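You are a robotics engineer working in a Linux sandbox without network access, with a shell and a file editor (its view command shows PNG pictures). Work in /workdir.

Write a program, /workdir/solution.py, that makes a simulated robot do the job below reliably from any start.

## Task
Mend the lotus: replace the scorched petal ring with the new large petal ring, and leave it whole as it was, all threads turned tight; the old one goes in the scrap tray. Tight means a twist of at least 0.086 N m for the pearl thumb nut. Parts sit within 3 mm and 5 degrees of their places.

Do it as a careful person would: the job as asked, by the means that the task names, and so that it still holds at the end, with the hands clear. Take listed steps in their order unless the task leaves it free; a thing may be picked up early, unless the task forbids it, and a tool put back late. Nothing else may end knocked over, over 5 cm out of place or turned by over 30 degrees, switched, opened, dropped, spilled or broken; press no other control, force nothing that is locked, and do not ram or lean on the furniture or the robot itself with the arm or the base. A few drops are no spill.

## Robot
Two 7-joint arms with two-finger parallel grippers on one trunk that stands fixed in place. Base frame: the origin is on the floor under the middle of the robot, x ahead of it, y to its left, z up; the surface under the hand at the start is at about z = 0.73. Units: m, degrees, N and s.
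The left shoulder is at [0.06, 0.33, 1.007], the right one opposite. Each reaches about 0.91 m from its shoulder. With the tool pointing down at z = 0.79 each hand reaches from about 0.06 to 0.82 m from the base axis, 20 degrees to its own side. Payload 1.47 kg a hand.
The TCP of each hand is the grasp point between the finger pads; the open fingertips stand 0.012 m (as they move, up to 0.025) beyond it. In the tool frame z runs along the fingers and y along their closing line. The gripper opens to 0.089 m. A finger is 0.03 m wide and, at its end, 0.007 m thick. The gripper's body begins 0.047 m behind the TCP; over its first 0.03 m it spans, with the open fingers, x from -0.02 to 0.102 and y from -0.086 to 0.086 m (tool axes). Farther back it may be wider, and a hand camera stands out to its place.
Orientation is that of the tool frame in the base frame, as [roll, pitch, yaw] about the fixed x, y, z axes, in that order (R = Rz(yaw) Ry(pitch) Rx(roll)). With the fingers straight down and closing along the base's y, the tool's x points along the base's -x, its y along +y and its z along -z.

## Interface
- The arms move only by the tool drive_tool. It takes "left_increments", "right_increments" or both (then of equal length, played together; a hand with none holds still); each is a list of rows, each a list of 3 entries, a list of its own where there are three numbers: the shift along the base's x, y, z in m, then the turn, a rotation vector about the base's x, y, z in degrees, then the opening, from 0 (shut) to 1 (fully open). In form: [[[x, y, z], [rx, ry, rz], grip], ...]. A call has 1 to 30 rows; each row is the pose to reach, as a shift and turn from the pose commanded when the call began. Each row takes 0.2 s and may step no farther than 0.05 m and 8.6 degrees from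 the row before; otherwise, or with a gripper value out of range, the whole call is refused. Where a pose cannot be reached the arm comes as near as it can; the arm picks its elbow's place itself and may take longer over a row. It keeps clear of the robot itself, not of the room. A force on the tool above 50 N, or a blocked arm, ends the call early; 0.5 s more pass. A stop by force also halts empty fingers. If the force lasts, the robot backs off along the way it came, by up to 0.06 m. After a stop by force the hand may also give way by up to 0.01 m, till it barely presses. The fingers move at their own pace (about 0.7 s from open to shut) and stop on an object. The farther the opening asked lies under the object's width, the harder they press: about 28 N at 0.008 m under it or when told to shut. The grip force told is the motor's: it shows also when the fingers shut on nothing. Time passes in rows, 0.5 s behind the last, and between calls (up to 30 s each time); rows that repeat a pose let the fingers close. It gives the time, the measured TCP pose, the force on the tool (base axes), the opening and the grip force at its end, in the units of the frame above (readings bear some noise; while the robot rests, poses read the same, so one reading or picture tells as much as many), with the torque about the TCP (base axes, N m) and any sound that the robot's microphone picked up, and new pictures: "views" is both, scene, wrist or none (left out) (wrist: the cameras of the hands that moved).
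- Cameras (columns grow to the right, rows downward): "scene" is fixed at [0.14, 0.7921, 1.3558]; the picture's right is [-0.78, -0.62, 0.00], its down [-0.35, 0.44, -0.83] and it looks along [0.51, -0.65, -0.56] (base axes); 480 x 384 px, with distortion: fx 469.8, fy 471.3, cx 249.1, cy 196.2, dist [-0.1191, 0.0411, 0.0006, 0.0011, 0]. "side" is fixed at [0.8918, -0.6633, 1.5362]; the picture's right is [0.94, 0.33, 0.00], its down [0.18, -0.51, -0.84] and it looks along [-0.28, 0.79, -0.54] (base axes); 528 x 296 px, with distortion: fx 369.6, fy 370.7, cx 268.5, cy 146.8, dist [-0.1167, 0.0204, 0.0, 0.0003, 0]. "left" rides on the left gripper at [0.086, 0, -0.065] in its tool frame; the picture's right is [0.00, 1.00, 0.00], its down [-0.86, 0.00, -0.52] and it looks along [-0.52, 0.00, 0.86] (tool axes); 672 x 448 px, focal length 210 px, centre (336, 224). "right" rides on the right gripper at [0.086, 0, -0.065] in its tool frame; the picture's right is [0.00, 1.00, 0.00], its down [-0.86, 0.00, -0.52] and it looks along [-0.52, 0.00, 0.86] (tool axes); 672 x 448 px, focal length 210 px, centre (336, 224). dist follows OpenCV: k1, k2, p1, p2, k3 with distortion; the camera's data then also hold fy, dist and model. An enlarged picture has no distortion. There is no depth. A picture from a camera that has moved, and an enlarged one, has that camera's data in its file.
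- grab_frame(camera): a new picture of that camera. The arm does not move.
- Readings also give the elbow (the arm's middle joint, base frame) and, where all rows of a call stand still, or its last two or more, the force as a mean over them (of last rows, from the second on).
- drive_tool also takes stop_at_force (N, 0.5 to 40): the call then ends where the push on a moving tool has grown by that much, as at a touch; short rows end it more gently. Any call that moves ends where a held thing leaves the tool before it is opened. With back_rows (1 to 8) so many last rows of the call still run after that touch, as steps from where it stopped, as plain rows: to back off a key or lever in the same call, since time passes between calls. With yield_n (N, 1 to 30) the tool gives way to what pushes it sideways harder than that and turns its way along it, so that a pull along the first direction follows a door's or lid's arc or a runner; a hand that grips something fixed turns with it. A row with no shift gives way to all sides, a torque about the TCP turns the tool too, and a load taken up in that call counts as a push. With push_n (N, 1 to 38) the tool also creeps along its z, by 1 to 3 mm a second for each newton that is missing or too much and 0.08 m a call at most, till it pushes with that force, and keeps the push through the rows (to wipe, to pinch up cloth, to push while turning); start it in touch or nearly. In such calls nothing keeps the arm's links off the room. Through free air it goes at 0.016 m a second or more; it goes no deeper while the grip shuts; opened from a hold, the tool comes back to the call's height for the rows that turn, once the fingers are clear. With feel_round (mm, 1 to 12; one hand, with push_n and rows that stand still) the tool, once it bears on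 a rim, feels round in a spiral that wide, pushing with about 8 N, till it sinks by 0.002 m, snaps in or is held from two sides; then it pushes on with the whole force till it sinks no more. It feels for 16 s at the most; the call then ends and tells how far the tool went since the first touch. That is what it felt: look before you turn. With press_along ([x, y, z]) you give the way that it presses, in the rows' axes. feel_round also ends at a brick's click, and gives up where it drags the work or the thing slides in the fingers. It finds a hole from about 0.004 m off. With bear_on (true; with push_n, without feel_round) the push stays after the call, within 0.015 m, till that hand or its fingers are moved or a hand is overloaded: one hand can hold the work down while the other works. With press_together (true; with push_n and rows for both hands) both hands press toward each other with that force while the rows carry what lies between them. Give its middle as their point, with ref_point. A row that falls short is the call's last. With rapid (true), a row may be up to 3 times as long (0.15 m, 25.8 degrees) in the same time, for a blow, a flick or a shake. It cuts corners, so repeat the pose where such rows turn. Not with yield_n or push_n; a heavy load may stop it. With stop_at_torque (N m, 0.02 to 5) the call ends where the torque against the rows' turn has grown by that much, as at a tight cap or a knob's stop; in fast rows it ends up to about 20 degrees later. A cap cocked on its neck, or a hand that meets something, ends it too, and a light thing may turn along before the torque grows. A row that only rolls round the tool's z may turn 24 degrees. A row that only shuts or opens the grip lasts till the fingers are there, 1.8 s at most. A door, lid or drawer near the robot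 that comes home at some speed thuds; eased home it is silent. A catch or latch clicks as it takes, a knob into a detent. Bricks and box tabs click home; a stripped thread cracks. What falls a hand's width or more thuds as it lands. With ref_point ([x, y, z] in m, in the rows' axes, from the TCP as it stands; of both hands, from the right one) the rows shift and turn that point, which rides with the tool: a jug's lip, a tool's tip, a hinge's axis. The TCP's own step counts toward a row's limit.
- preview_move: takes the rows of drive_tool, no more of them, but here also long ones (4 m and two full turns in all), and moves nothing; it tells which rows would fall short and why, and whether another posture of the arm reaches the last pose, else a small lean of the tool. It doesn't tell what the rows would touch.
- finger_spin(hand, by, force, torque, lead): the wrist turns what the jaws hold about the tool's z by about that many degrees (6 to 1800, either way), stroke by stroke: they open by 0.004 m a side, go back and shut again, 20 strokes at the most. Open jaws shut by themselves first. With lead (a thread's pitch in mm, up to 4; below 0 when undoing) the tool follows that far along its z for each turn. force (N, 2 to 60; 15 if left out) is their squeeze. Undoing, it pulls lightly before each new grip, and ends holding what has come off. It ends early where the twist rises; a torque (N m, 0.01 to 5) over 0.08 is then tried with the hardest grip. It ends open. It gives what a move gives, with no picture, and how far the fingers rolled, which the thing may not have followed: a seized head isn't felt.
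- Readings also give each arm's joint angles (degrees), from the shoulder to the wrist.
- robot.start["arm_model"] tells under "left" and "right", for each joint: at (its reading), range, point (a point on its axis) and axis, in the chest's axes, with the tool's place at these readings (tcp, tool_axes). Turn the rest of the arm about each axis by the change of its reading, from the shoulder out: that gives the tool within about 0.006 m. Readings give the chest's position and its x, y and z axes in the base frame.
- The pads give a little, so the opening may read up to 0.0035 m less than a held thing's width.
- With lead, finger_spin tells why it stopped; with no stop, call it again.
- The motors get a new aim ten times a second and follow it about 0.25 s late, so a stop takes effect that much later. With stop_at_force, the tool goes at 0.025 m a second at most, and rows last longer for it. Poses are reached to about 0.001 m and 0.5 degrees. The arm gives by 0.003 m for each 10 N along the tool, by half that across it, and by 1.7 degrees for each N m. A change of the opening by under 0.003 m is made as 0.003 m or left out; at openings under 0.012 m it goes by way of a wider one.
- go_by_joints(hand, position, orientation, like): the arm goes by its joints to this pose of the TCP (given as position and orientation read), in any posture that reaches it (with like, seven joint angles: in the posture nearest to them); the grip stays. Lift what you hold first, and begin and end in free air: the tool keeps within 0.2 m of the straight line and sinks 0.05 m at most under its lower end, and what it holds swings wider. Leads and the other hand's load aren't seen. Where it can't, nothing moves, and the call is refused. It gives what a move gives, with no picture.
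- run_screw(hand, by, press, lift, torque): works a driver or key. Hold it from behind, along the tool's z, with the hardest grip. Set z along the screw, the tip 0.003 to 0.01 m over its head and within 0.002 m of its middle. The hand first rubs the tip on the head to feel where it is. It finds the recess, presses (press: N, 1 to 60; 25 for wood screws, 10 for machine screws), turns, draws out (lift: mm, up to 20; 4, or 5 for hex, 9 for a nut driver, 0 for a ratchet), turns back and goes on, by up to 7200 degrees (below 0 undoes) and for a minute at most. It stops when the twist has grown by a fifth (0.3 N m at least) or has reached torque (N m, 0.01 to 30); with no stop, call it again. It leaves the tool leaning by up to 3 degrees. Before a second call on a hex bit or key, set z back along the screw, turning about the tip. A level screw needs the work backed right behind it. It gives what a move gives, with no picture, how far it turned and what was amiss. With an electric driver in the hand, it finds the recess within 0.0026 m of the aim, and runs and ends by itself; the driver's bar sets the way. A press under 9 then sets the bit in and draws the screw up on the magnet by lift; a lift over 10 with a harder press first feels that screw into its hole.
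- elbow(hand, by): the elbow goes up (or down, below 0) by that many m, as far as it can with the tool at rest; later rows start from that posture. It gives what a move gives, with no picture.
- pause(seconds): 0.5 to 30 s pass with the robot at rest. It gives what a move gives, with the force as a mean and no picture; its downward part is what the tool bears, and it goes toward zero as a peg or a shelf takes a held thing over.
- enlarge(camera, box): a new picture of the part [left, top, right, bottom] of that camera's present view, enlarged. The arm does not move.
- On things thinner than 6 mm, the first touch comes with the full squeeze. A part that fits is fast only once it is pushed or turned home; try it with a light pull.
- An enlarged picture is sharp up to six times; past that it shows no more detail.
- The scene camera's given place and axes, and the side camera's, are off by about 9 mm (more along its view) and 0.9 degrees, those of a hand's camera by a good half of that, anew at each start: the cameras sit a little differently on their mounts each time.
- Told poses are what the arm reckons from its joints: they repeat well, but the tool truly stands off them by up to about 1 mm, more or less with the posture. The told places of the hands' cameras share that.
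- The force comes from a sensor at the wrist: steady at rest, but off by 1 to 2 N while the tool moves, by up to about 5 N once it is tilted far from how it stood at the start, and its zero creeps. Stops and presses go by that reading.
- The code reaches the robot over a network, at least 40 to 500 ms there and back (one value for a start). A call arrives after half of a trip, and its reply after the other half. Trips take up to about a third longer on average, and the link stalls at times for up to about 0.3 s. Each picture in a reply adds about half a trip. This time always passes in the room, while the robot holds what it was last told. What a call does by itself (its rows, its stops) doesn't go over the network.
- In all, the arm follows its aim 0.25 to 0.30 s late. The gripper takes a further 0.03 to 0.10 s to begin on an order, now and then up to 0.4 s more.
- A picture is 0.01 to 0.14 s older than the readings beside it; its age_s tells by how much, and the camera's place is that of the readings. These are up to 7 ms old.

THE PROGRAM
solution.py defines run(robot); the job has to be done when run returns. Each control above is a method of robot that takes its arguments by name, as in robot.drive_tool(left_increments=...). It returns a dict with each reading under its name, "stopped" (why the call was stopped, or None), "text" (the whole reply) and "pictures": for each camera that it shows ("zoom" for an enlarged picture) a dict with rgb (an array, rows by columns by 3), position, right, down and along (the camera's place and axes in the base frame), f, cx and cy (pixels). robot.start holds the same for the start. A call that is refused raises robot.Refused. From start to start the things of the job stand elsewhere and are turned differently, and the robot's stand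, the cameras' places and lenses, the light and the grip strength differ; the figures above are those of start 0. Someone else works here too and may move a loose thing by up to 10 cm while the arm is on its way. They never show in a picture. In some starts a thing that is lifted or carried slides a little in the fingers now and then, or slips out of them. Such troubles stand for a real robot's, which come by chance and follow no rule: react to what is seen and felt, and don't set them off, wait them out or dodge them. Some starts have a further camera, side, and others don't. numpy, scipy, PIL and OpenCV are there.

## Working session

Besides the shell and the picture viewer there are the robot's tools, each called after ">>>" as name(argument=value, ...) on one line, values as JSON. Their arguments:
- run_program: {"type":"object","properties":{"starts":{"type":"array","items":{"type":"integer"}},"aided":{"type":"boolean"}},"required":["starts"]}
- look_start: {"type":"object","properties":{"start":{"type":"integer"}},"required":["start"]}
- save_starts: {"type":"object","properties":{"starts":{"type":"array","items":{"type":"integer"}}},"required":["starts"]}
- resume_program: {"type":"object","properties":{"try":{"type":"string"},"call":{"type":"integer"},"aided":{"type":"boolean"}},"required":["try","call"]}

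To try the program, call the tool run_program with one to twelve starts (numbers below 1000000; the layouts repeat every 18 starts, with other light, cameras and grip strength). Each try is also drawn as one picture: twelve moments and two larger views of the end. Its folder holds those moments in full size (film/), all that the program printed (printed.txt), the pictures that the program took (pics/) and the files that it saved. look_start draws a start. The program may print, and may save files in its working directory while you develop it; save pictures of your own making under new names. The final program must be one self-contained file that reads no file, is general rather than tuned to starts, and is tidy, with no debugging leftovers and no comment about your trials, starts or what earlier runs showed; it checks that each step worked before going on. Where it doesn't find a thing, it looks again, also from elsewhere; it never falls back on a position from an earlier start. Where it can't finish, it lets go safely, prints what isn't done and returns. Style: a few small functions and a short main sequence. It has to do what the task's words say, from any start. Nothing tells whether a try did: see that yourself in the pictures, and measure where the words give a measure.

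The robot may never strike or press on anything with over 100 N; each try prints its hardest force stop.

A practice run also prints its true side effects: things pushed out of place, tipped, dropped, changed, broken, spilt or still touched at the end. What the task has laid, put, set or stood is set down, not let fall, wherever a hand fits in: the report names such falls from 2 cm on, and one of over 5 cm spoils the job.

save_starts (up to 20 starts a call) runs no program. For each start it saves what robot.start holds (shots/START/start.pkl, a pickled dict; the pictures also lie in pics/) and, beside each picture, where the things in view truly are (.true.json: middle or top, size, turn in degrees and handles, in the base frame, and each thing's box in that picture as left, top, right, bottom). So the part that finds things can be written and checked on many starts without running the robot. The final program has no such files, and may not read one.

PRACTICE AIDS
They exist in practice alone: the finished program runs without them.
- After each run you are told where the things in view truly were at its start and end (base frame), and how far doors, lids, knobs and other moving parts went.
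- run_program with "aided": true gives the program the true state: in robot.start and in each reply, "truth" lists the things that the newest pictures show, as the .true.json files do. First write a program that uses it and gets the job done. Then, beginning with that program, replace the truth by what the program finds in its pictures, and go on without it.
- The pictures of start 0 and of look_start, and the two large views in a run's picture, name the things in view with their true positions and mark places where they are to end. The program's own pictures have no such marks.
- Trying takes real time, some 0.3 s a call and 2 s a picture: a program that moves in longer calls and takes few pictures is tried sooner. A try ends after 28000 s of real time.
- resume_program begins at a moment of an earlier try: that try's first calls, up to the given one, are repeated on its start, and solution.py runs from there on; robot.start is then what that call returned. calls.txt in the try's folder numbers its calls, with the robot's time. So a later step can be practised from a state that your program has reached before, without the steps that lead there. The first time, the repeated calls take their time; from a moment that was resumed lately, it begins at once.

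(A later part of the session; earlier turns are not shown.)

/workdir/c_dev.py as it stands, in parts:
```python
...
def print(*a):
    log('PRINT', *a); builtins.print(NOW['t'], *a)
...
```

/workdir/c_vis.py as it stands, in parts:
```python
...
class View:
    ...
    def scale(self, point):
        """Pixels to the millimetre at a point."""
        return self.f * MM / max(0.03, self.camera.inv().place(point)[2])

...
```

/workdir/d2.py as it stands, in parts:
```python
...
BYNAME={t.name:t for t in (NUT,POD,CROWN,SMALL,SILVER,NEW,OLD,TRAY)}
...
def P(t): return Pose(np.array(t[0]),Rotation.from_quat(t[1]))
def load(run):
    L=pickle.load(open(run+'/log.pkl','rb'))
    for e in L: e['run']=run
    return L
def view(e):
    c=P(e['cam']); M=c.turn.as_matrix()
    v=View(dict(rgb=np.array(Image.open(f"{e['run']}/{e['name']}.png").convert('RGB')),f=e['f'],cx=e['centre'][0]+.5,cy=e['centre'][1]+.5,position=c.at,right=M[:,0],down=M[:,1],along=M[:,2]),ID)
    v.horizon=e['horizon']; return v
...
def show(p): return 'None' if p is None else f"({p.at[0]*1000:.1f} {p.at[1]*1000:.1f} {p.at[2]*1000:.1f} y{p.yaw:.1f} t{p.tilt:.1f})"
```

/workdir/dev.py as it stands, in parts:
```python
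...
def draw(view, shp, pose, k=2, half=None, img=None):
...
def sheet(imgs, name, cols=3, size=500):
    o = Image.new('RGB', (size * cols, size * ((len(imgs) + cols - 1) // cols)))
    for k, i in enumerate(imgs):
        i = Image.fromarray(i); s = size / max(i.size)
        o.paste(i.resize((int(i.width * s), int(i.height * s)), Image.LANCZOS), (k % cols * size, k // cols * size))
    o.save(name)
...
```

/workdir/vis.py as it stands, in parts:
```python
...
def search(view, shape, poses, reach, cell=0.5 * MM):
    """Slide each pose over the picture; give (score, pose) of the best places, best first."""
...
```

```bash
cd /workdir && cat c_map.py c_dev.py x_drop.py brief.sh d2.py
```

```text
# ---------------------------------------------------------------- the table, by its colours

TABLE = 0.73
CELL = 0.002
UNSEEN, TAKEN, MAT, BARE = range(4)


def colours(rgb):
    """Greenness, warmth and lightness; a shadow changes the first two only a little."""
    red, green, blue = np.log(rgb.astype(np.float32) + 6).transpose(2, 0, 1)
    return np.dstack([green - (red + blue) / 2, red - blue, (red + green + blue) / 3])


def blurred(image, size):
    return cv2.GaussianBlur(image.astype(np.float32), (0, 0), size / CELL)


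def distance_to(mask):
    return cv2.distanceTransform((~mask).astype(np.uint8), cv2.DIST_L2, 5) * CELL


class Table:
    """A map of what the camera has seen on the table."""

    def __init__(self):
        self.cells = np.mgrid[0.1:1.0:CELL, -0.3:0.7:CELL, 0:1].reshape(3, 450, 500).transpose(1, 2, 0) + UP * TABLE
        self.kind = np.full(self.cells.shape[:2], UNSEEN)
        self.large = np.zeros(self.kind.shape, bool)    # such as the floor, or the leaflet and the wall, which are tall
        self.to_tall = np.ones(self.kind.shape)
        self.colour = np.zeros(3)

    def from_above(self, view, height):
        """The colours and the kinds of ground that a view shows at a height over each cell."""
        pixels = view.project(self.cells + UP * height)
        seen = view.shows(pixels) & (pixels[..., 1] < view.horizon)
        colour = sample(colours(cv2.GaussianBlur(view.rgb, (0, 0), 1.2)), pixels)
        greenest = np.percentile(colour[seen][:, 0], 85)
        self.colour = np.median(colour[seen & (abs(colour[..., 0] - greenest) < 0.04)], 0)
        green, warm, light = (colour - self.colour).transpose(2, 0, 1)
        bare = (green > -0.065) & (green < 0.12) & (abs(warm) < 0.35)
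        mat = (green < -0.1) & (warm < 0.05 + 1.2 * (green + 0.1)) & (abs(light + 0.2) < 0.7)
        ground = cv2.morphologyEx(np.uint8(bare | mat), cv2.MORPH_CLOSE, np.ones((4, 4))) > 0
        kind = np.select([~seen, ~ground, cv2.medianBlur(np.uint8(bare), 5) > 0], [UNSEEN, TAKEN, BARE], MAT)
        return colour - self.colour, kind

    def update(self, view):
        _, kind = self.from_above(view, 0)
        self.kind = np.where(kind == UNSEEN, self.kind, kind)
        self.large = (self.kind == TAKEN) & (distance_to(distance_to(self.kind > TAKEN) > 0.08) < 0.085)
        self.to_tall = distance_to(self.large & (self.cells[..., 0] > 0.35))

    def to_things(self, ignored, radius):
        """For each cell, the distance to the next thing, but for the one at a place."""
        return distance_to((self.kind == TAKEN) & (apart(self.cells, ignored) > radius))

    def likely(self, view, colour, radius, height, near=None):
        """Places that show a patch of some colour and size, the likeliest first."""
        shown, kind = self.from_above(view, height)
        like = np.exp(-np.sum(((blurred(shown, 0.003) - colour) / [0.25, 0.6, 1.2]) ** 2, 2)) * (kind == TAKEN)
        score = blurred(like, 0.55 * radius) - blurred(np.maximum(like, 0.25 * (kind == TAKEN)), 1.6 * radius)
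        score *= (apart(self.cells, SHOULDER) < 0.85) * ~self.large
        if near is not None:
            score *= np.exp(-apart(self.cells, near) / 0.3)
        places = []
        while len(places) < 6 and score.max() > 0.04:
            places.append(self.cells[np.unravel_index(score.argmax(), score.shape)])
            score[apart(self.cells, places[-1]) < radius + 0.012] = 0
        return places

    def under(self, values, points):
        index = np.clip((points[..., :2] - self.cells[0, 0, :2]) // CELL, 0, np.array(values.shape) - 1).astype(int)
        return values[index[..., 0], index[..., 1]]


# ================================================================ DEV HARNESS
import builtins, pickle, time, traceback
from PIL import Image
TR, LOG, NOW = {}, [], {'t': 0}
TRUE_NAME = {POD: 'jade seed pod', CROWN: 'gilt stamen crown', NEW: 'large petal ring'}
def log(*a):
    with open('log.txt', 'a') as f: builtins.print(f"{NOW['t']:6.1f}", *a, file=f)
def print(*a):
    log('PRINT', *a); builtins.print(NOW['t'], *a)
def show(p):
    return 'None' if p is None else f"({p.at[0]*1000:.1f} {p.at[1]*1000:.1f} {p.at[2]*1000:.1f} y{p.yaw:.1f} t{p.tilt:.1f})"
def truth(thing):
    t = TR.get(TRUE_NAME.get(thing, thing.name))
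    return t and dict(c=np.array(t['centre']), foot=t['foot_top_z'][0], yaw=t['yaw'], tilt=t['tilt'])
class Spy:
    def __init__(s, robot):
        s._r, s.start, s.Refused = robot, robot.start, robot.Refused; s.note(robot.start)
    def note(s, r):
        NOW['t'] = r.get('time_s', NOW['t'])
        t = r.get('truth')
        if t: TR.update({x['name']: x for x in (t['things'] if isinstance(t, dict) else t)})
    def __getattr__(s, name):
        def call(**kw):
            r = getattr(s._r, name)(**kw); s.note(r)
            if name in ('drive_tool', 'finger_spin'):
                extra = [l[:160] for l in r['text'].split('\n') if not l.startswith(('left', 'right', 'chest', 'time_s', 'stop', 'picture', 'truth'))]
                st = str(r['stopped'] or '')
                log('    .', name[0], len(kw.get('left_increments', [])), *[str(r['left_' + k]).replace(', ', ' ') for k in ['position', 'orientation', 'ft_force', 'grip_width', 'finger_force']], 'TOUCH' if 'force on the tool ch' in st else 'STOP ' + st[:120] if st else '', *extra)
            return r
        return call
def _wrap(name, describe=lambda a, out: ''):
    f = globals()[name]
    def g(*a, **k):
        log('>', name, *[x.name for x in a if isinstance(x, Thing)])
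        return f(*a, **k)
    g.__name__ = name; globals()[name] = g
for _n in 'clear scrap mount find_lotus take_off pick_up set_down park over_stem feel_down put_on unscrew start_thread screw_on recover survey is_threaded withdraw check_lotus'.split(): _wrap(_n)
_fit, _recognise, _close, _wide, _roomiest, _inspect, _run = fit, recognise, Camera.close, Camera.wide, roomiest, inspect, run
LAST = {}
def save(view, name, cam):
    name = f'{len(LOG):03d}_{name}'
    Image.fromarray(view.rgb).save(name + '.png')
    LOG.append(dict(name=name, f=view.f, centre=view.centre, cam=(view.camera.at, view.camera.turn.as_quat()), horizon=view.horizon, truth=dict(TR), tool=(cam.hand.pose.at, cam.hand.pose.turn.as_quat()), t=NOW['t'], fits=[]))
    LAST['name'] = name
def close(self, point, radius):
    v = _close(self, point, radius); save(v, 'close', self); return v
def wide(self):
    v = _wide(self); save(v, 'wide', self); log('  wide', LAST['name']); return v
Camera.close, Camera.wide = close, wide
def fit(view, shape, poses, reach, spread):
    s, p = _fit(view, shape, poses, reach, spread); LAST['fit'] = s, p
    if p: LOG[-1]['fits'].append((s, p.at, p.turn.as_quat()))
    if len(shape.skin) == 0: log('  calib', round(s, 2))
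    return s, p
def err(thing, p):
    t = truth(thing)
    if not t or not p: return ''
    c = p.place(UP * (thing.shape.skin[:, 2].max() / 2 if thing is not TRAY else 0))
    return f"ERR {(c[0]-t['c'][0])*1000:.1f} {(c[1]-t['c'][1])*1000:.1f} {(p.at[2]-t['foot'])*1000:.1f} yaw {wrapped(p.yaw-t['yaw'], thing.period):.1f} truetilt {t['tilt']}"
def recognise(bench, thing, guesses, reach, spread):
    LAST['fit'] = 0, None; t0 = time.process_time()
    p = _recognise(bench, thing, guesses, reach, spread)
    s, q = LAST['fit'] if thing is not TRAY else (0, p)
    LOG[-1].update(thing=thing.name, ok=bool(p), table=bench.table.colour, guess=(guesses[0].at, guesses[0].turn.as_quat()))
    log('  see', LAST['name'][:3], thing.name, 'OK' if p else 'NO', f'{s:.2f}', show(q), err(thing, q), f'n={len(guesses)} {time.process_time()-t0:.1f}s')
    pickle.dump(LOG, open('log.pkl', 'wb'))
    return p
def roomiest(bench, options, opening, ignored, radius):
    p = _roomiest(bench, options, opening, ignored, radius)
    log('  best', show(p), 'twist', round(twist(p)), 'z', np.round(p.turn.apply(UP), 2), 'awk', round(float(awkwardness(p))))
    return p
def inspect(bench, parts):
    out = _inspect(bench, parts)
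    for (th, p), f in zip(out.items(), LOG[-1]['fits']): log('  inspect', LAST['name'][:3], th.name, f'{f[0]:.2f}', show(p), err(th, p))
    pickle.dump(LOG, open('log.pkl', 'wb'))
    return out
def run(robot):
    try: MAIN(Spy(robot))
    except Exception:
        log(traceback.format_exc()); raise
MAIN = _run


def MAIN(robot):
    rng = np.random.default_rng(int(abs(robot.start['left_position'][0] * 1e4 + robot.start['left_position'][1] * 1e7)) + SEED)
    bench = Bench(robot); hand = bench.hand
    get_ready(bench, robot)
    insist(find_lotus, bench, NUT)
    def drop(part):
        spot = free_spot(bench)
        kind = rng.choice(['lean', 'lean', 'flat'])
        if kind == 'lean':
            travel(bench, Pose(spot, down(heading(spot) + 90, -rng.uniform(35, 60))).raised_to(TABLE + rng.uniform(0.08, 0.16)))
        else:
            travel(bench, overhead(*(bench.stem + (spot - bench.stem) * rng.uniform(0.25, 1))[:2], CARRY))
        hand.release(); robot.pause(seconds=2)
        log('DROP', part.name, kind)
    for part in (NUT, POD, CROWN, SMALL, SILVER, NEW, OLD):
        try:
            take(bench, part, whereabouts(bench, part))
            drop(part)
            insist(scrap if part is OLD else clear, bench, part)
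            log('RESULT', part.name, 'ok', truth(part))
        except Unfinished as e:
            print('RESULT', part.name, 'FAILED', e)
            if hand.load: hand.release()
    withdraw(bench)
SEED = 0
def insist(step, bench, part):
    for _ in range(6):
        try:
            if bench.hand.load: park(bench)
            if step(bench, part): return
        except Unfinished as mishap:
            log('MISHAP', mishap)
            if 'not to be seen' in str(mishap): raise
            if not bench.hand.load: recover(bench, part)
    raise Unfinished('too many tries')
#!/bin/sh
grep -v '    \. ' $1/log.txt | grep -E 'DROP|MISHAP|RESULT|best|see.*OK|PRINT' | grep -v 'tray' | awk '(!/best/ || (!/t180.0/ && !/ 920.0 /)) && !/see.*t0\.[0-9]\)/' | sed -E 's/ petal ring|pearl thumb |stamen |seed //g; s/n=[0-9]+ [0-9.]+s//; s/\{.*//; s/ z \[.*\]//; s/ERR.*truetilt/tt/' | cut -c1-110
import pickle, glob, time, numpy as np, cv2
from PIL import Image
from core import *
from dev import draw, sheet, ID
cv2.setNumThreads(1)
BYNAME={t.name:t for t in (NUT,POD,CROWN,SMALL,SILVER,NEW,OLD,TRAY)}
TRUE_NAME = {POD: 'jade seed pod', CROWN: 'gilt stamen crown', NEW: 'large petal ring'}
def P(t): return Pose(np.array(t[0]),Rotation.from_quat(t[1]))
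def load(run):
    L=pickle.load(open(run+'/log.pkl','rb'))
    for e in L: e['run']=run
    return L
def view(e):
    c=P(e['cam']); M=c.turn.as_matrix()
    v=View(dict(rgb=np.array(Image.open(f"{e['run']}/{e['name']}.png").convert('RGB')),f=e['f'],cx=e['centre'][0]+.5,cy=e['centre'][1]+.5,position=c.at,right=M[:,0],down=M[:,1],along=M[:,2]),ID)
    v.horizon=e['horizon']; return v
def tp(e,th):
    t=e['truth'][TRUE_NAME.get(th,th.name)]
    return Pose(np.array([*t['centre'][:2],t['foot_top_z'][0]]),about('z',t['yaw']))
def show(p): return 'None' if p is None else f"({p.at[0]*1000:.1f} {p.at[1]*1000:.1f} {p.at[2]*1000:.1f} y{p.yaw:.1f} t{p.tilt:.1f})"
```

```bash
cd /workdir && sed -n 315,345p c_job.py; ls; ls runs; cat kin.py
```

```text
                bench.stem = np.mean([seat.at for seat in bench.seats.values()], 0) * LEVEL + UP * NUT_FOOT
                staggered = about('z', bench.seats[SILVER].yaw + NEW.period / 2)
                bench.seats[NEW] = Pose(bench.stem + UP * NEW.seat, staggered)
                bench.last.update({OLD if part is NEW else part: seat for part, seat in bench.seats.items()})
                return True


# ---------------------------------------------------------------- taking and putting

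def grasps(part, pose, leans):
    """(penalty, pose) of the hand for the ways to take a part; a fallen part is taken so that it can be stood up."""
    axis = pose.turn.apply(UP)
    if abs(axis[2]) > 0.8:
        yaws = pose.yaw + part.flat + np.arange(0, 360, min(part.period, 45))
    else:
        yaws = np.degrees(np.arctan2(axis[1], axis[0])) + np.array([0, 180, -15, 15, 165, 195])
    if axis[2] > 0.8:
        point, pad = pose.place(UP * (part.bite + 0.006)), [0, 0, finger_length(part.width) - 0.006]
    else:
        point, pad = pose.place(UP * part.belt), [-0.002, 0, finger_length(part.width) - 0.004]
        point[2] = max(point[2], TABLE + 0.008)
    for yaw, lean in product(yaws, leans):
        turn = down(yaw, lean)
        x, y, z = turn.inv().apply(axis)
        upright = np.degrees(np.arctan2(-x, -z))
        left_over = abs(upright - np.clip(upright, LOW_LEAN, HIGH_LEAN))
        yield abs(lean) + 3 * left_over + 50 * abs(y), Pose(point - turn.apply(pad), turn)


def ease(hand, zero):
    """Give way to a push from the side."""
C.pkl
M.pkl
aided.py
brief.sh
build.sh
bundle.pkl
bundle.py
c0.py
c_dev.py
c_job.py
c_map.py
c_vis.py
core.py
d2.py
dev.py
f0.py
f1.py
k0.py
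k1.pkl
k1.py
k2.py
k3.py
k4.py
kin.py
lib.py
m0.py
m1.py
m2.py
models.py
mont.py
mounts0.pkl
n0.py
n1.py
pics
runs
shots
solution.py
start0
summ.py
t1.py
t2.py
v
vis.py
x_drop.py
002_start0
003_start0
004_start0
005_start1
005_start3
006_start0
006_start3
006_start5
006_start7
007_start0
007_start3
008_start0
008_start3
009_start1
009_start11
009_start14
009_start16
010_start0
010_start1
010_start10
010_start13
010_start15
010_start2
010_start3
010_start4
010_start5
010_start6
010_start8
010_start9
011_start4
012_start4
013_start4
014_start0
014_start3
014_start6
015_start1
015_start10
015_start2
015_start4
015_start5
015_start7
015_start8
015_start9
import pickle,numpy as np
from scipy.spatial.transform import Rotation as Rot
from scipy.optimize import least_squares
from lib import down
M=pickle.load(open('shots/3/start.pkl','rb'))['arm_model']['left']
def fk(q,M=M):
    R=Rot.identity(); t=np.zeros(3); pts=[]
    for a,p,ax,x in zip(M['at'],M['point'],M['axis'],q):
        p=np.array(p); pts.append(R.apply(p)+t+[0,0,1.007])
        r=Rot.from_rotvec(np.array(ax)*np.radians(x-a))
        t=t+R.apply(p-r.apply(p)); R=R*r
    return R.apply(M['tcp'])+t+[0,0,1.007], R*Rot.from_matrix(np.array(M['tool_axes']).T), pts
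def ik(p,R,q0=(20,10,0,100,0,70,-120)):
    def f(q):
        a,b,_=fk(q); return np.r_[(a-p)*1000,(b*R.inv()).as_rotvec(degrees=True)*5,q[2]*0.05]
    lo,hi=np.array(M['range']).T
    s=least_squares(f,q0,bounds=(lo,hi)); return s.x,np.linalg.norm(s.fun[:6])
if __name__=='__main__':
    for p,yaw,lean in [((0.42,0.2,1.0),45,0),((0.45,0.2,0.95),45,0),((0.4,0.14,0.765),22,0),((0.548,0.18,0.868),22,0),((0.698,0.08,0.868),22,0),((0.698,0.08,0.92),22,0),((0.698,0.08,0.96),22,0),((0.645,0.5,0.76),45,0),((0.776,0.088,0.76),10,0),((0.776,0.088,0.76),10,8),((0.776,0.088,0.76),10,12),((0.776,0.088,0.76),10,16),((0.694,-0.072,0.77),0,10),((0.694,-0.072,0.86),0,10)]:
        q,e=ik(np.array(p),down(yaw,lean)); print(p,yaw,lean,q.round(0),round(e,1),fk(q)[2][3].round(3))
```

View /workdir/start0/pics/000_scene.png

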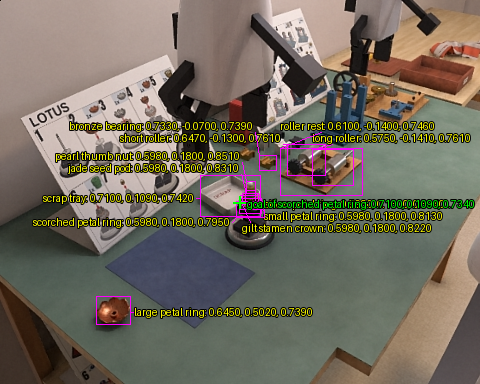

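```bash
cd /workdir && grep -il 'slip\|left the' runs/0{06,09,10,14}*/*.txt | head -20; for d in runs/014*; do grep -n -B8 -A3 'slipped' $d/log.txt | cut -c1-220 | head -40; done
```

```text
runs/009_start1/log.txt
runs/009_start14/log.txt
runs/010_start1/log.txt
runs/010_start4/log.txt
runs/014_start6/log.txt
runs/014_start6/printed.txt
123- 178.4     . d 1 [0.5971 0.0807 0.8742] [179.9 -0.1 119.8] [0.7 0.2 0.1] 0.0188 22.0 
124- 179.5     . d 1 [0.5969 0.0804 0.8766] [179.9 0.0 119.8] [0.2 -0.6 -0.2] 0.0188 22.2 
125- 180.6     . d 1 [0.5971 0.0807 0.8774] [179.9 0.0 119.8] [0.3 -0.6 -0.4] 0.0188 21.8 
126- 181.6     . d 1 [0.597 0.0804 0.8794] [179.9 0.0 119.8] [0.1 -0.7 -0.1] 0.0188 22.8 
127- 182.7     . d 1 [0.597 0.0806 0.8782] [-180.0 -0.1 119.8] [0.0 -0.7 0.0] 0.0188 22.3 
128- 182.7 > park
129- 182.7 > survey
130- 185.4     . d 21 [0.4617 0.0827 0.9197] [180.0 0.0 107.1] [0.0 -0.1 0.1] 0.0101 0.0 STOP stopped in row 8 (left hand): the held thing left the tool; the commanded pose is now the measured one heard: thud
131: 185.4 PRINT the pearl thumb nut slipped out of the fingers; trying again
132- 185.4 > recover pearl thumb nut
133- 186.9     . d 2 [0.4616 0.0827 0.9197] [-180.0 0.0 107.2] [0.0 -0.3 0.1] 0.0308 0.1 
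134- 188.0     . d 1 [0.4616 0.0827 0.9197] [-180.0 0.0 107.2] [0.2 -0.3 0.1] 0.0308 0.0 
```

```bash
cd /workdir && sed -n 296,318p c_job.py; grep -v '    \. ' runs/014_start0/log.txt | sed -n 1,60p | cut -c1-150
```

```text
    for part in parts:
        foot = (poses[NUT].at if poses else bench.stem) * LEVEL + UP * (NUT_FOOT + part.seat)
        covered = part.shape._replace(skin=np.r_[part.shape.skin, cover - foot], normals=np.r_[part.shape.normals, 0 * cover])
        score, poses[part] = fit(view, covered, [Pose(foot, turn) for turn in standing(part)], 0.002 if poses else 0.012, ON_STEM)
        if score < 0.3:
            raise Unfinished(f'the {part.name} is not to be seen on the lotus')
        cover = np.r_[cover, poses[part].place(part.shape.skin)]
    return poses


def find_lotus(bench, top):
    """Find the lotus by its golden crown and its top part, and note how all its parts sit."""
    for lookout in LOOKOUTS:
        view = survey(bench, lookout)
        for place in bench.table.likely(view, GOLD, CROWN.radius, 0.095):
            pose = recognise(bench, top, [Pose(place, UNTURNED).raised_to(NUT_FOOT)], 0.025, ON_STEM)
            if pose:
                bench.stem = pose.at
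                bench.seats = inspect(bench, UPPER_PARTS)
                bench.stem = np.mean([seat.at for seat in bench.seats.values()], 0) * LEVEL + UP * NUT_FOOT
                staggered = about('z', bench.seats[SILVER].yaw + NEW.period / 2)
                bench.seats[NEW] = Pose(bench.stem + UP * NEW.seat, staggered)
                bench.last.update({OLD if part is NEW else part: seat for part, seat in bench.seats.items()})
  14.1   calib 0.87
  14.1 > find_lotus pearl thumb nut
  14.1 > survey
  16.7   wide 001_wide
  16.7   see 002 pearl thumb nut NO 0.27 (689.0 -1.7 840.0 y-0.0 t0.6) ERR 90.9 -181.8 0.0 yaw 90.0 truetilt 0 n=1 0.5s
  16.7   see 003 pearl thumb nut NO 0.24 (689.0 -1.8 840.0 y-0.1 t0.6) ERR 90.9 -181.8 -0.0 yaw 89.9 truetilt 0 n=1 0.5s
  16.7   see 004 pearl thumb nut OK 0.62 (596.9 179.2 839.7 y0.0 t0.4) ERR -1.1 -0.7 -0.3 yaw 90.0 truetilt 0 n=1 0.5s
  23.1   inspect 005 pearl thumb nut 0.75 (597.7 179.6 839.5 y-0.1 t0.3) ERR -0.2 -0.4 -0.5 yaw 89.9 truetilt 0
  23.1   inspect 005 seed pod 0.66 (597.6 179.5 822.6 y17.9 t0.1) ERR -0.4 -0.5 0.6 yaw -0.1 truetilt 0
  23.1   inspect 005 stamen crown 0.51 (597.5 179.4 813.3 y7.4 t0.7) ERR -0.4 -0.5 0.3 yaw -0.6 truetilt 0
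  23.1   inspect 005 small petal ring 0.48 (597.7 179.5 803.9 y-0.3 t0.9) ERR -0.2 -0.4 -0.1 yaw -0.3 truetilt 0
  23.1   inspect 005 silver petal ring 0.59 (597.8 179.6 794.9 y22.3 t0.1) ERR -0.2 -0.4 -0.1 yaw -0.7 truetilt 0
  23.1 > clear pearl thumb nut
  30.6   see 006 pearl thumb nut OK 0.75 (597.5 179.5 839.6 y0.0 t0.3) ERR -0.4 -0.5 -0.4 yaw 90.0 truetilt 0 n=1 0.5s
  30.6 > take_off pearl thumb nut
  37.3 > unscrew
  45.4 > is_threaded
  58.0 > is_threaded
  71.5 > is_threaded
  85.2 > is_threaded
  99.7 > is_threaded
 113.2 > is_threaded
 126.8 > is_threaded
 140.4 > is_threaded
 145.1 > park
 145.1 > survey
 156.5   wide 007_wide
 156.5 > set_down
 156.5   best (515.9 72.0 757.5 y-0.0 t180.0) twist 30 z [ 0.  0. -1.] awk 1
 164.1 > clear pearl thumb nut
 164.1 > survey
 166.2   wide 008_wide
 166.2   see 009 pearl thumb nut OK 0.80 (515.2 71.7 729.3 y-0.0 t0.5) ERR -0.7 -0.2 -0.7 yaw 164.0 truetilt 0 n=182 2.4s
 166.2 > clear seed pod
 173.7   see 010 seed pod OK 0.77 (597.9 179.7 822.0 y17.9 t0.4) ERR -0.0 -0.3 -0.0 yaw -0.1 truetilt 0 n=5 0.8s
 173.7 > take_off seed pod
 183.5 > park
 183.5 > survey
 185.9   wide 011_wide
 185.9 > set_down
 185.9   best (464.3 160.1 765.2 y15.0 t180.0) twist 38 z [ 0.  0. -1.] awk 0
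 193.3 > clear seed pod
 193.3 > survey
 195.2   wide 012_wide
 195.2   see 013 seed pod OK 0.78 (464.1 159.9 728.6 y15.6 t0.1) ERR 0.1 -0.1 -1.4 yaw -0.4 truetilt 0 n=190 2.9s
 195.2 > clear stamen crown
 202.9   see 014 stamen crown OK 0.57 (598.1 179.6 813.0 y7.5 t0.0) ERR 0.1 -0.4 0.0 yaw -0.5 truetilt 0 n=3 0.9s
 202.9 > take_off stamen crown
 211.3 > park
 211.3 > survey
 213.7   wide 015_wide
 213.7 > set_down
 213.7   best (456.2 238.3 766.2 y60.0 t180.0) twist 73 z [ 0.  0. -1.] awk 4
 222.6 > clear stamen crown
 222.6 > survey
 225.6   wide 016_wide
 225.6   see 017 stamen crown OK 0.62 (456.2 238.5 728.9 y0.3 t0.3) ERR 0.2 -0.6 -1.1 yaw 0.3 truetilt 0 n=546 7.5s
 225.6 > clear small petal ring
 239.2   see 018 small petal ring OK 0.63 (597.9 179.5 803.6 y-0.1 t0.4) ERR -0.1 -0.4 -0.4 yaw -0.1 truetilt 0 n=9 1.0s
 239.2 > take_off small petal ring
```

```bash
cd /workdir && for d in runs/009_start1 runs/009_start14 runs/010_start1 runs/010_start4; do echo $d; grep -n -i -B5 -A1 'slip\|left the' $d/log.txt | cut -c1-200 | head -24; done
```

```text
runs/009_start1
20-EVENT t=104.9 [0.6981 0.0795 0.8568] [-179.8 0.2 -172.9] [0.0 -0.3 0.1] 0.0198 28.5 ['stops so far: 2, the hardest at 64 N']
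21-grip jade t=104.9 [0.6981 0.0795 0.8568] [-179.8 0.2 -172.9] [0.0 -0.3 0.1] 0.0198 28.5
22-EVENT t=107.0 [0.6959 0.079 0.8706] [179.9 -0.5 -173.1] [7.3 -4.9 -21.6] 0.0189 27.9 ['stops so far: 2, the hardest at 64 N']
23-   best 29 0.6 [ 0.  0. -1.]
24-EVENT t=108.0 [0.687 0.0786 0.8763] [-179.2 -0.4 -173.2] [-7.0 0.9 4.4] 0.0182 16.7 STOP stopped in row 2 (left hand): the force on the tool passed its limit at 50 N (the readings are from after th
25:EVENT t=109.6 [0.6289 0.1456 0.8162] [-179.1 -0.2 -172.8] [-0.2 -0.3 0.0] 0.0115 0.0 STOP stopped in row 3 (left hand): the held thing left the tool; the commanded pose is now the measured one ['st
26-   held jade [0.698 0.08  0.822] -101.0 0
--
36-EVENT t=128.5 [0.6981 0.0789 0.8989] [-179.9 0.2 -163.8] [-0.2 -0.5 0.9] 0.0406 0.1 ['stops so far: 3, the hardest at 64 N']
37-EVENT t=130.3 [0.6983 0.08 0.8833] [179.9 0.0 -163.8] [-0.5 -0.6 -0.3] 0.0406 0.1 ['stops so far: 3, the hardest at 64 N']
38-EVENT t=132.1 [0.6981 0.08 0.8496] [179.9 0.0 -163.8] [-0.5 -0.3 0.0] 0.0406 0.1 ['stops so far: 3, the hardest at 64 N']
39-EVENT t=134.1 [0.698 0.0799 0.8495] [179.9 0.0 -163.8] [-0.4 -0.8 0.2] 0.0282 27.9 ['stops so far: 3, the hardest at 64 N']
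40-grip gilt t=134.1 [0.698 0.0799 0.8495] [179.9 0.0 -163.8] [-0.4 -0.8 0.2] 0.0282 27.9
41:EVENT t=135.6 [0.6982 0.08 0.889] [-179.9 -0.2 -163.8] [-0.4 -0.1 0.3] 0.0211 0.0 STOP stopped in row 4 (left hand): the held thing left the tool; the commanded pose is now the measured one ['stops
42-   best 29 537.3 [ 0.  0. -1.]
--
128-EVENT t=239.3 [0.698 0.0803 0.897] [-179.9 -0.3 177.4] [-0.3 -0.4 -0.3] 0.0483 0.0 ['stops so far: 3, the hardest at 64 N']
129-EVENT t=240.2 [0.6983 0.0801 0.8824] [-179.9 -0.2 177.4] [-0.3 -0.5 0.1] 0.0483 0.0 ['stops so far: 3, the hardest at 64 N']
130-EVENT t=242.1 [0.6983 0.08 0.8398] [-179.9 -0.2 177.4] [-0.4 -0.1 0.1] 0.0483 0.1 ['stops so far: 3, the hardest at 64 N']
131-EVENT t=244.0 [0.6977 0.0801 0.839] [180.0 -0.1 177.4] [-0.6 -0.7 0.1] 0.0352 26.9 ['stops so far: 3, the hardest at 64 N']
132-grip small t=244.0 [0.6977 0.0801 0.839] [180.0 -0.1 177.4] [-0.6 -0.7 0.1] 0.0352 26.9
133:EVENT t=246.3 [0.6981 0.08 0.8905] [180.0 0.0 177.4] [-0.8 -0.8 0.3] 0.0282 0.0 STOP stopped in row 5 (left hand): the held thing left the tool; the commanded pose is now the measured one ['stops 
134-   best 35 0.0 [ 0.  0. -1.]
--
runs/009_start14
81-   view jade [0.717 0.025 0.73 ] -86.0 0
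82-   best 47 12.3 [ 0.11  0.05 -0.99]
83-grip jade t=329.6 [0.7152 0.0239 0.7665] [179.8 7.0 -158.2] [-0.3 -0.1 -0.2] 0.02 22.0
84-   lift jade [0.716 0.025 0.741] -86.0 0
85-   best 37 7.2 [ 0.12  0.04 -0.99]
86:EVENT t=332.0 [0.705 0.0287 0.8915] [179.9 7.1 -158.2] [-0.3 0.0 -0.8] 0.012 0.0 STOP stopped in row 3 (left hand): the held thing left the tool; the commanded pose is now the measured one []
87-   hover jade [0.75  0.052 0.73 ] -23.0 180
runs/010_start1
2-grip t=25.2 [0.6982 0.0792 0.8692] [-180.0 0.2 -176.4] [1.2 -2.7 -0.1] 0.0189 25.9
3-   pull True -0.5:[ 0.5  0.1 -1.8] -0.5:[ 0.8  0.2 -6.2] 0.0182
4-   pull False 0.8:[ 0.3  0.2 -0.2] 2.0:[ 0.3  0.3 -0.1] 4.2:[ 0.   0.3 -0.2] 5.3:[ 0.2  0.1 -0.2] 0.0182
5-off after 8 t=93.1 [0.6973 0.0801 0.8788] [179.8 0.3 123.5] [0.0 -0.6 -0.2] 0.0182 28.0
6-   best 32 0.3 [ 0.  0. -1.]
7:EVENT t=103.3 [0.548 0.0199 0.8823] [-179.9 -0.2 -180.0] [-0.3 -0.4 -0.1] 0.007 0.1 STOP stopped in row 17 (left hand): the held thing left the tool; the commanded pose is now the measured one ['hea
8-   held pearl [ 0.517 -0.002  0.722] 75.0 122 ('inhand', [31.5, -22.5, 28.3], 75, 0.007)
--
62-   view small [0.518 0.16  0.73 ] -97.0 0 
63-   best 36 0.1 [ 0.  0. -1.]
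64-grip small t=299.3 [0.5176 0.1603 0.766] [179.9 0.0 -164.3] [-0.2 -0.5 -0.1] 0.0352 27.2
65-   lift small [0.518 0.16  0.742] -97.0 0 ('inhand', [-0.9, 0.0, 27.0], 247, 0.0352)
66-   best 44 0.9 [ 0.  0. -1.]
67:EVENT t=304.2 [0.6986 0.0802 0.8937] [179.8 -0.1 -157.9] [-0.4 -0.2 -0.1] 0.0282 6.7 STOP stopped in row 5 (left hand): the held thing left the tool; the commanded pose is now the measured one []
68-   hover small [0.698 0.082 0.905] -96.0 17 ('inhand', [-0.2, 1.6, -32.8], 242, 0.0282)
runs/010_start4
70-   view gilt [0.469 0.12  0.73 ] -61.0 0 
71-   best 41 0.6 [ 0.  0. -1.]
72-grip gilt t=303.1 [0.4693 0.1205 0.7664] [-180.0 -0.2 -166.1] [-0.2 0.4 0.4] 0.028 18.2
73-   lift gilt [0.469 0.12  0.742] -61.0 0 ('inhand', [-0.3, 0.4, 26.7], 285, 0.028)
74-   best 33 0.2 [ 0.  0. -1.]
75:EVENT t=307.3 [0.5978 0.0802 0.8935] [179.9 -0.3 -171.8] [-0.1 0.3 -0.3] 0.0208 0.1 STOP stopped in row 4 (left hand): the held thing left the tool; the commanded pose is now the measured one ['hea
76-   hover gilt [0.329 0.056 0.73 ] -111.0 180 ('inhand', [269.2, 14.2, 151.0], 241, 0.0208)
```

```bash
cd /workdir && cat runs/015*/log.txt runs/014*/log.txt | grep ' see ' | grep -v tray | python -c "
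import sys,re,collections
import numpy as np
D=collections.defaultdict(list)
for l in sys.stdin:
    m=re.search(r'see (\d+) (.*?) (OK|NO) ([\d.]+) \((.*?) t([\d.]+)\) ERR (\S+) (\S+) (\S+) yaw \S+ truetilt (\d+) n=(\d+)',l)
    if not m: continue
    name,ok,s,t,dx,dy,tt,n=m[2],m[3],float(m[4]),float(m[6]),float(m[7]),float(m[8]),int(m[10]),int(m[11])
    true=np.hypot(dx,dy)<12
    D[name,('near' if n<12 else 'far'),(('up' if tt<20 else 'top') if true else 'false')].append((s,ok,t,tt))
for k in sorted(D):
    v=sorted(D[k]); 
    if k[2]=='false': print(k,len(v),[(s,o) for s,o,_,_ in v[-8:]])
    else: print(k,len(v),[(s,o,int(t),tt) for s,o,t,tt in v[:6]])
"
```

```text
('new petal ring', 'far', 'false') 47 [(0.1, 'NO'), (0.1, 'NO'), (0.1, 'NO'), (0.12, 'NO'), (0.18, 'NO'), (0.22, 'NO'), (0.65, 'OK'), (0.73, 'OK')]
('new petal ring', 'far', 'top') 13 [(0.16, 'NO', 178, 165), (0.17, 'NO', 174, 165), (0.18, 'NO', 174, 165), (0.2, 'NO', 174, 167), (0.23, 'NO', 175, 165), (0.27, 'NO', 174, 165)]
('new petal ring', 'far', 'up') 17 [(0.46, 'OK', 0, 0), (0.53, 'OK', 0, 0), (0.54, 'OK', 0, 0), (0.56, 'OK', 0, 0), (0.56, 'OK', 0, 0), (0.59, 'OK', 0, 0)]
('new petal ring', 'near', 'false') 2 [(0.07, 'NO'), (0.58, 'OK')]
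('new petal ring', 'near', 'top') 6 [(0.06, 'NO', 179, 180), (0.58, 'OK', 179, 180), (0.59, 'OK', 179, 180), (0.59, 'OK', 179, 180), (0.6, 'OK', 167, 167), (0.6, 'OK', 179, 180)]
('new petal ring', 'near', 'up') 13 [(0.58, 'OK', 0, 0), (0.63, 'OK', 0, 0), (0.64, 'OK', 0, 0), (0.64, 'OK', 0, 0), (0.64, 'OK', 0, 0), (0.65, 'OK', 0, 0)]
('pearl thumb nut', 'far', 'false') 163 [(0.36, 'NO'), (0.37, 'NO'), (0.38, 'NO'), (0.38, 'NO'), (0.4, 'NO'), (0.4, 'NO'), (0.42, 'NO'), (0.43, 'NO')]
('pearl thumb nut', 'far', 'top') 27 [(0.22, 'NO', 0, 122), (0.22, 'NO', 122, 122), (0.23, 'NO', 122, 122), (0.25, 'NO', 122, 120), (0.28, 'NO', 122, 122), (0.39, 'NO', 92, 90)]
('pearl thumb nut', 'far', 'up') 10 [(0.75, 'OK', 0, 0), (0.76, 'OK', 0, 0), (0.77, 'OK', 0, 0), (0.78, 'OK', 0, 0), (0.78, 'OK', 0, 0), (0.78, 'OK', 0, 0)]
('pearl thumb nut', 'near', 'false') 20 [(0.24, 'NO'), (0.27, 'NO'), (0.57, 'NO'), (0.59, 'NO'), (0.62, 'NO'), (0.63, 'NO'), (0.63, 'NO'), (0.65, 'NO')]
('pearl thumb nut', 'near', 'top') 13 [(0.62, 'OK', 122, 122), (0.62, 'OK', 122, 122), (0.63, 'OK', 120, 120), (0.63, 'OK', 121, 122), (0.64, 'OK', 122, 122), (0.66, 'OK', 91, 90)]
('pearl thumb nut', 'near', 'up') 32 [(0.55, 'OK', 0, 0), (0.55, 'OK', 0, 0), (0.57, 'OK', 0, 0), (0.57, 'OK', 0, 0), (0.59, 'OK', 0, 0), (0.62, 'OK', 0, 0)]
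('scorched petal ring', 'far', 'false') 38 [(0.39, 'OK'), (0.39, 'OK'), (0.39, 'OK'), (0.4, 'OK'), (0.41, 'OK'), (0.44, 'OK'), (0.46, 'OK'), (0.5, 'OK')]
('scorched petal ring', 'far', 'top') 1 [(0.53, 'OK', 175, 176)]
('scorched petal ring', 'far', 'up') 27 [(0.11, 'NO', 0, 0), (0.12, 'NO', 178, 0), (0.13, 'NO', 1, 0), (0.3, 'OK', 0, 0), (0.35, 'OK', 0, 0), (0.36, 'OK', 0, 0)]
('scorched petal ring', 'near', 'false') 13 [(0.39, 'OK'), (0.41, 'OK'), (0.41, 'OK'), (0.42, 'OK'), (0.42, 'OK'), (0.42, 'OK'), (0.42, 'OK'), (0.43, 'OK')]
('scorched petal ring', 'near', 'top') 1 [(0.4, 'OK', 175, 176)]
('scorched petal ring', 'near', 'up') 5 [(0.35, 'OK', 0, 0), (0.36, 'OK', 0, 0), (0.36, 'OK', 0, 0), (0.44, 'OK', 0, 0), (0.48, 'OK', 0, 0)]
('seed pod', 'far', 'false') 25 [(0.59, 'OK'), (0.59, 'OK'), (0.6, 'OK'), (0.6, 'OK'), (0.6, 'OK'), (0.6, 'OK'), (0.61, 'OK'), (0.61, 'OK')]
('seed pod', 'far', 'top') 13 [(0.48, 'OK', 75, 73), (0.51, 'OK', 90, 90), (0.53, 'OK', 179, 180), (0.55, 'OK', 90, 90), (0.56, 'OK', 90, 90), (0.56, 'OK', 90, 90)]
('seed pod', 'far', 'up') 11 [(0.01, 'NO', 92, 0), (0.7, 'OK', 0, 0), (0.76, 'OK', 0, 0), (0.76, 'OK', 0, 0), (0.76, 'OK', 0, 0), (0.78, 'OK', 0, 0)]
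('seed pod', 'near', 'false') 9 [(0.33, 'NO'), (0.34, 'NO'), (0.34, 'NO'), (0.36, 'NO'), (0.36, 'NO'), (0.56, 'OK'), (0.64, 'OK'), (0.65, 'OK')]
('seed pod', 'near', 'top') 9 [(0.52, 'OK', 179, 180), (0.61, 'OK', 73, 73), (0.61, 'OK', 179, 180), (0.62, 'OK', 178, 180), (0.62, 'OK', 179, 180), (0.62, 'OK', 179, 180)]
('seed pod', 'near', 'up') 20 [(0.7, 'OK', 0, 0), (0.72, 'OK', 0, 0), (0.72, 'OK', 0, 1), (0.72, 'OK', 0, 0), (0.76, 'OK', 0, 0), (0.77, 'OK', 0, 0)]
('silver petal ring', 'far', 'false') 10 [(0.03, 'NO'), (0.07, 'NO'), (0.08, 'NO'), (0.09, 'NO'), (0.69, 'OK'), (0.69, 'OK'), (0.71, 'OK'), (0.72, 'OK')]
('silver petal ring', 'far', 'top') 1 [(0.71, 'OK', 179, 180)]
('silver petal ring', 'far', 'up') 13 [(0.7, 'OK', 0, 0), (0.7, 'OK', 0, 0), (0.7, 'OK', 0, 0), (0.7, 'OK', 0, 0), (0.71, 'OK', 0, 0), (0.71, 'OK', 0, 0)]
('silver petal ring', 'near', 'false') 3 [(0.61, 'OK'), (0.62, 'OK'), (0.63, 'OK')]
('silver petal ring', 'near', 'top') 1 [(0.64, 'OK', 179, 180)]
('silver petal ring', 'near', 'up') 21 [(0.62, 'OK', 0, 0), (0.62, 'OK', 0, 1), (0.63, 'OK', 0, 1), (0.66, 'OK', 0, 0), (0.66, 'OK', 0, 0), (0.67, 'OK', 0, 0)]
('small petal ring', 'far', 'false') 81 [(0.26, 'NO'), (0.27, 'NO'), (0.28, 'NO'), (0.31, 'NO'), (0.32, 'NO'), (0.32, 'NO'), (0.63, 'OK'), (0.7, 'OK')]
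('small petal ring', 'far', 'up') 18 [(0.61, 'OK', 0, 0), (0.62, 'OK', 0, 0), (0.62, 'OK', 0, 0), (0.62, 'OK', 0, 0), (0.62, 'OK', 0, 0), (0.64, 'OK', 0, 0)]
('small petal ring', 'near', 'false') 1 [(0.65, 'OK')]
('small petal ring', 'near', 'up') 25 [(0.58, 'OK', 0, 0), (0.61, 'OK', 0, 0), (0.61, 'OK', 0, 0), (0.62, 'OK', 0, 0), (0.62, 'OK', 0, 0), (0.62, 'OK', 0, 0)]
('stamen crown', 'far', 'false') 33 [(0.21, 'NO'), (0.25, 'NO'), (0.33, 'NO'), (0.33, 'NO'), (0.56, 'OK'), (0.57, 'OK'), (0.58, 'OK'), (0.62, 'OK')]
('stamen crown', 'far', 'top') 3 [(0.02, 'NO', 105, 45), (0.06, 'NO', 92, 56), (0.46, 'OK', 89, 90)]
('stamen crown', 'far', 'up') 10 [(0.57, 'OK', 0, 0), (0.62, 'OK', 0, 0), (0.62, 'OK', 0, 0), (0.62, 'OK', 0, 0), (0.63, 'OK', 0, 0), (0.63, 'OK', 0, 0)]
('stamen crown', 'near', 'false') 4 [(0.34, 'NO'), (0.55, 'OK'), (0.58, 'OK'), (0.63, 'OK')]
('stamen crown', 'near', 'top') 1 [(0.53, 'OK', 90, 90)]
('stamen crown', 'near', 'up') 20 [(0.56, 'OK', 0, 0), (0.57, 'OK', 0, 0), (0.57, 'OK', 0, 0), (0.57, 'OK', 0, 0), (0.57, 'OK', 0, 0), (0.58, 'OK', 0, 0)]
```

```bash
cd /workdir && for d in runs/015*; do grep ' see ' $d/log.txt | grep ' NO ' | grep -v tray | python -c "
import sys,re
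import numpy as np
for l in sys.stdin:
    m=re.search(r'see (\d+) (.*?) (OK|NO) ([\d.]+) \((.*?) t([\d.]+)\) ERR (\S+) (\S+) (\S+) yaw \S+ truetilt (\d+) n=(\d+)',l)
    if m and (np.hypot(float(m[7]),float(m[8]))<15 or (int(m[11])<12 and float(m[4])>.3)): print('$d'[5:],m[1],m[2][:8],m[4],m[5],m[6],m[7],m[8],m[9],m[10],m[11])
"; done; grep -n "def draw" -A12 dev.py; grep -n "def sheet" -A8 dev.py
```

```text
015_start1 008 pearl th 0.42 531.1 -1.5 739.6 y56.7 92.6 -1.8 -0.1 11.6 90 182
015_start1 009 pearl th 0.39 531.2 -1.5 739.3 y56.9 92.4 -1.6 -0.1 11.3 90 182
015_start1 016 pearl th 0.43 530.6 -2.4 739.2 y56.5 91.9 -2.2 -1.0 11.2 90 182
015_start1 017 pearl th 0.43 530.5 -2.3 739.2 y56.5 91.7 -2.3 -1.0 11.2 90 182
015_start1 030 pearl th 0.43 513.6 172.3 739.2 y101.1 93.1 -1.6 0.3 12.2 90 182
015_start1 054 stamen c 0.06 464.6 25.0 745.7 y96.5 92.3 0.5 4.3 -76.3 56 546
015_start10 032 pearl th 0.43 251.4 195.2 744.7 y-2.1 123.7 -3.3 1.9 22.7 122 182
015_start2 005 pearl th 0.63 640.4 77.9 839.7 y0.0 0.5 504.3 -88.1 800.7 120 1
015_start2 006 pearl th 0.62 640.5 78.0 839.6 y0.0 0.4 504.5 -88.0 800.6 120 4
015_start2 007 pearl th 0.63 646.9 71.9 839.1 y0.0 0.1 510.9 -94.0 800.1 120 4
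015_start2 080 stamen c 0.21 489.9 84.6 752.0 y-98.4 122.0 -2.9 11.7 25.0 90 546
015_start2 122 new peta 0.27 474.8 50.9 746.8 y27.3 174.3 2.4 -3.9 16.8 165 24
015_start2 130 new peta 0.28 472.8 52.9 748.7 y26.1 173.2 0.5 -2.0 18.7 165 24
015_start2 137 new peta 0.17 469.7 54.6 749.7 y22.0 174.1 -2.8 -0.3 19.7 165 24
015_start2 143 new peta 0.23 476.8 53.8 749.1 y31.1 175.6 4.2 -0.8 19.1 165 24
015_start2 148 new peta 0.16 470.9 56.1 751.4 y18.6 178.4 -2.1 1.8 21.4 165 24
015_start2 153 new peta 0.18 471.8 58.0 751.1 y29.5 174.9 -1.1 3.2 21.1 165 24
015_start4 008 seed pod 0.09 461.9 10.9 744.9 y-168.5 106.3 -10.6 9.2 -109.1 55 190
015_start5 032 new peta 0.20 465.2 79.5 750.7 y22.0 174.2 -0.7 0.5 23.7 167 24
015_start7 055 stamen c 0.02 391.5 220.5 749.2 y142.3 105.9 -9.8 4.8 -68.8 45 546
015_start7 128 scorched 0.12 420.0 -41.7 749.1 y15.5 178.2 2.7 -0.7 19.1 0 24
015_start8 006 pearl th 0.57 538.0 79.0 840.0 y-0.1 0.7 28.8 -117.0 116.0 122 1
015_start8 007 pearl th 0.59 538.2 79.0 839.1 y-0.2 0.1 29.3 -117.0 115.1 122 4
015_start8 008 pearl th 0.65 543.5 71.6 839.2 y-0.1 0.1 34.5 -124.4 115.2 122 4
015_start8 016 pearl th 0.22 414.1 112.0 730.0 y-0.0 0.8 1.0 11.9 8.0 122 182
015_start8 022 pearl th 0.22 411.0 105.5 744.6 y47.3 122.6 3.4 14.5 22.6 122 182
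015_start8 028 pearl th 0.28 404.3 99.3 744.8 y63.6 122.1 -0.5 7.8 21.8 122 182
015_start8 040 pearl th 0.23 419.1 105.2 744.8 y64.1 123.0 0.2 13.7 21.8 120 182
015_start8 041 pearl th 0.44 420.1 109.7 744.1 y-81.4 122.7 -1.4 0.4 21.1 120 182
015_start8 048 pearl th 0.25 420.4 98.5 745.2 y79.2 122.6 -0.8 7.7 22.2 120 182
015_start8 055 seed pod 0.01 413.1 99.9 741.0 y103.5 92.2 -7.0 -5.3 -144.0 0 190
015_start8 058 seed pod 0.34 487.3 28.8 746.8 y4.8 179.6 69.2 -85.2 -138.2 0 9
015_start8 062 seed pod 0.33 486.2 27.8 747.9 y-4.1 179.2 68.0 -86.2 -137.1 0 9
015_start8 070 seed pod 0.36 487.6 28.9 746.7 y0.1 179.6 69.5 -85.0 -138.3 0 9
015_start8 074 seed pod 0.36 487.2 28.9 746.6 y-0.3 179.5 69.2 -85.0 -138.4 0 9
015_start8 078 seed pod 0.34 485.4 27.6 748.4 y35.2 179.0 67.2 -86.5 -136.6 0 9
015_start9 014 pearl th 0.22 403.6 30.8 745.0 y46.1 122.1 2.2 12.6 23.0 122 182
015_start9 015 pearl th 0.43 404.6 33.6 744.0 y-70.6 123.4 -0.3 -0.2 22.0 122 182
015_start9 022 pearl th 0.22 402.3 34.2 744.8 y9.4 122.4 3.6 10.8 22.8 122 182
015_start9 023 pearl th 0.39 403.9 33.4 744.8 y-70.3 124.9 -1.1 -0.3 22.8 122 182
015_start9 038 pearl th 0.23 402.2 30.5 744.9 y31.1 122.4 2.3 10.4 22.9 122 182
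015_start9 069 stamen c 0.34 544.4 129.4 812.8 y6.2 0.5 373.3 382.4 812.8 0 3
015_start9 141 new peta 0.06 471.6 -47.4 751.7 y24.1 179.9 -2.4 8.6 21.7 180 9
22:def draw(view, shp, pose, k=2, half=None, img=None):
23-    if img is None: img = cv2.resize(view.rgb, None, fx=k, fy=k, interpolation=cv2.INTER_CUBIC)
24-    _, px, _, d = outline(view, shp, pose)
25-    for (u, v), dd in zip((px + 0.5) * k - 0.5, d):
26-        cv2.circle(img, (int(round(u * 4)), int(round(v * 4))), 4, (0, 255, 255) if dd else (255, 0, 255), -1, cv2.LINE_AA, 2)
27-    if half:
28-        c = ((view.project(pose.place(UP * 0.01)) + .5) * k); h = int(half * 1000 * view.scale(pose.at) * k)
29-        img = cv2.getRectSubPix(img, (2 * h, 2 * h), (float(c[0]), float(c[1])))
30-    return img
31-def sheet(imgs, name, cols=3, size=500):
32-    o = Image.new('RGB', (size * cols, size * ((len(imgs) + cols - 1) // cols)))
33-    for k, i in enumerate(imgs):
34-        i = Image.fromarray(i); s = size / max(i.size)
31:def sheet(imgs, name, cols=3, size=500):
32-    o = Image.new('RGB', (size * cols, size * ((len(imgs) + cols - 1) // cols)))
33-    for k, i in enumerate(imgs):
34-        i = Image.fromarray(i); s = size / max(i.size)
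35-        o.paste(i.resize((int(i.width * s), int(i.height * s)), Image.LANCZOS), (k % cols * size, k // cols * size))
36-    o.save(name)
37-def vec(p): return np.r_[p.at*1000, p.turn.as_rotvec(degrees=True)]
```

```bash
cd /workdir && export OMP_NUM_THREADS=1 OPENBLAS_NUM_THREADS=1 && cat > e1.py <<'E'
from d2 import *
ims=[]
for run,k in [(1,9),(1,30),(9,14),(9,23),(8,16),(2,80),(2,122),(5,32),(8,58),(8,70),(9,141),(9,69)]:
    e=load(f'runs/015_start{run}')[k]; v=view(e); th=BYNAME[e['thing']]; s,at,q=e['fits'][-1]; p=P((at,q))
    im=draw(v,th.shape,p,k=2,half=th.radius+0.018); ims.append(im); print(run,k,v.rgb.shape,round(v.scale(at),2),show(P(e['guess'])))
sheet(ims,'v/e1.png',4,360)
E
python e1.py
```

```text
1 9 (448, 672, 3) 4.88 (538.0 6.0 730.0 y-0.0 t0.0)
1 30 (448, 672, 3) 4.77 (516.0 184.0 730.0 y-0.0 t0.0)
9 14 (448, 672, 3) 5.14 (411.7 48.2 730.0 y-0.0 t0.0)
9 23 (448, 672, 3) 3.98 (410.0 30.0 730.0 y-0.0 t0.0)
8 16 (448, 672, 3) 4.68 (417.7 121.3 730.0 y-0.0 t0.0)
2 80 (448, 672, 3) 5.37 (505.5 92.8 730.0 y-0.0 t0.0)
2 122 (448, 672, 3) 3.83 (474.0 58.0 730.0 y-0.0 t0.0)
5 32 (448, 672, 3) 3.96 (468.0 86.0 730.0 y-0.0 t0.0)
8 58 (448, 672, 3) 8.56 (487.3 28.0 746.6 y-3.2 t179.5)
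8 70 (448, 672, 3) 8.52 (486.6 28.8 746.3 y-4.0 t179.5)
9 141 (448, 672, 3) 5.31 (475.3 -55.8 747.2 y16.6 t179.4)
9 69 (448, 672, 3) 7.27 (548.4 130.3 813.0 y-0.0 t0.0)
```

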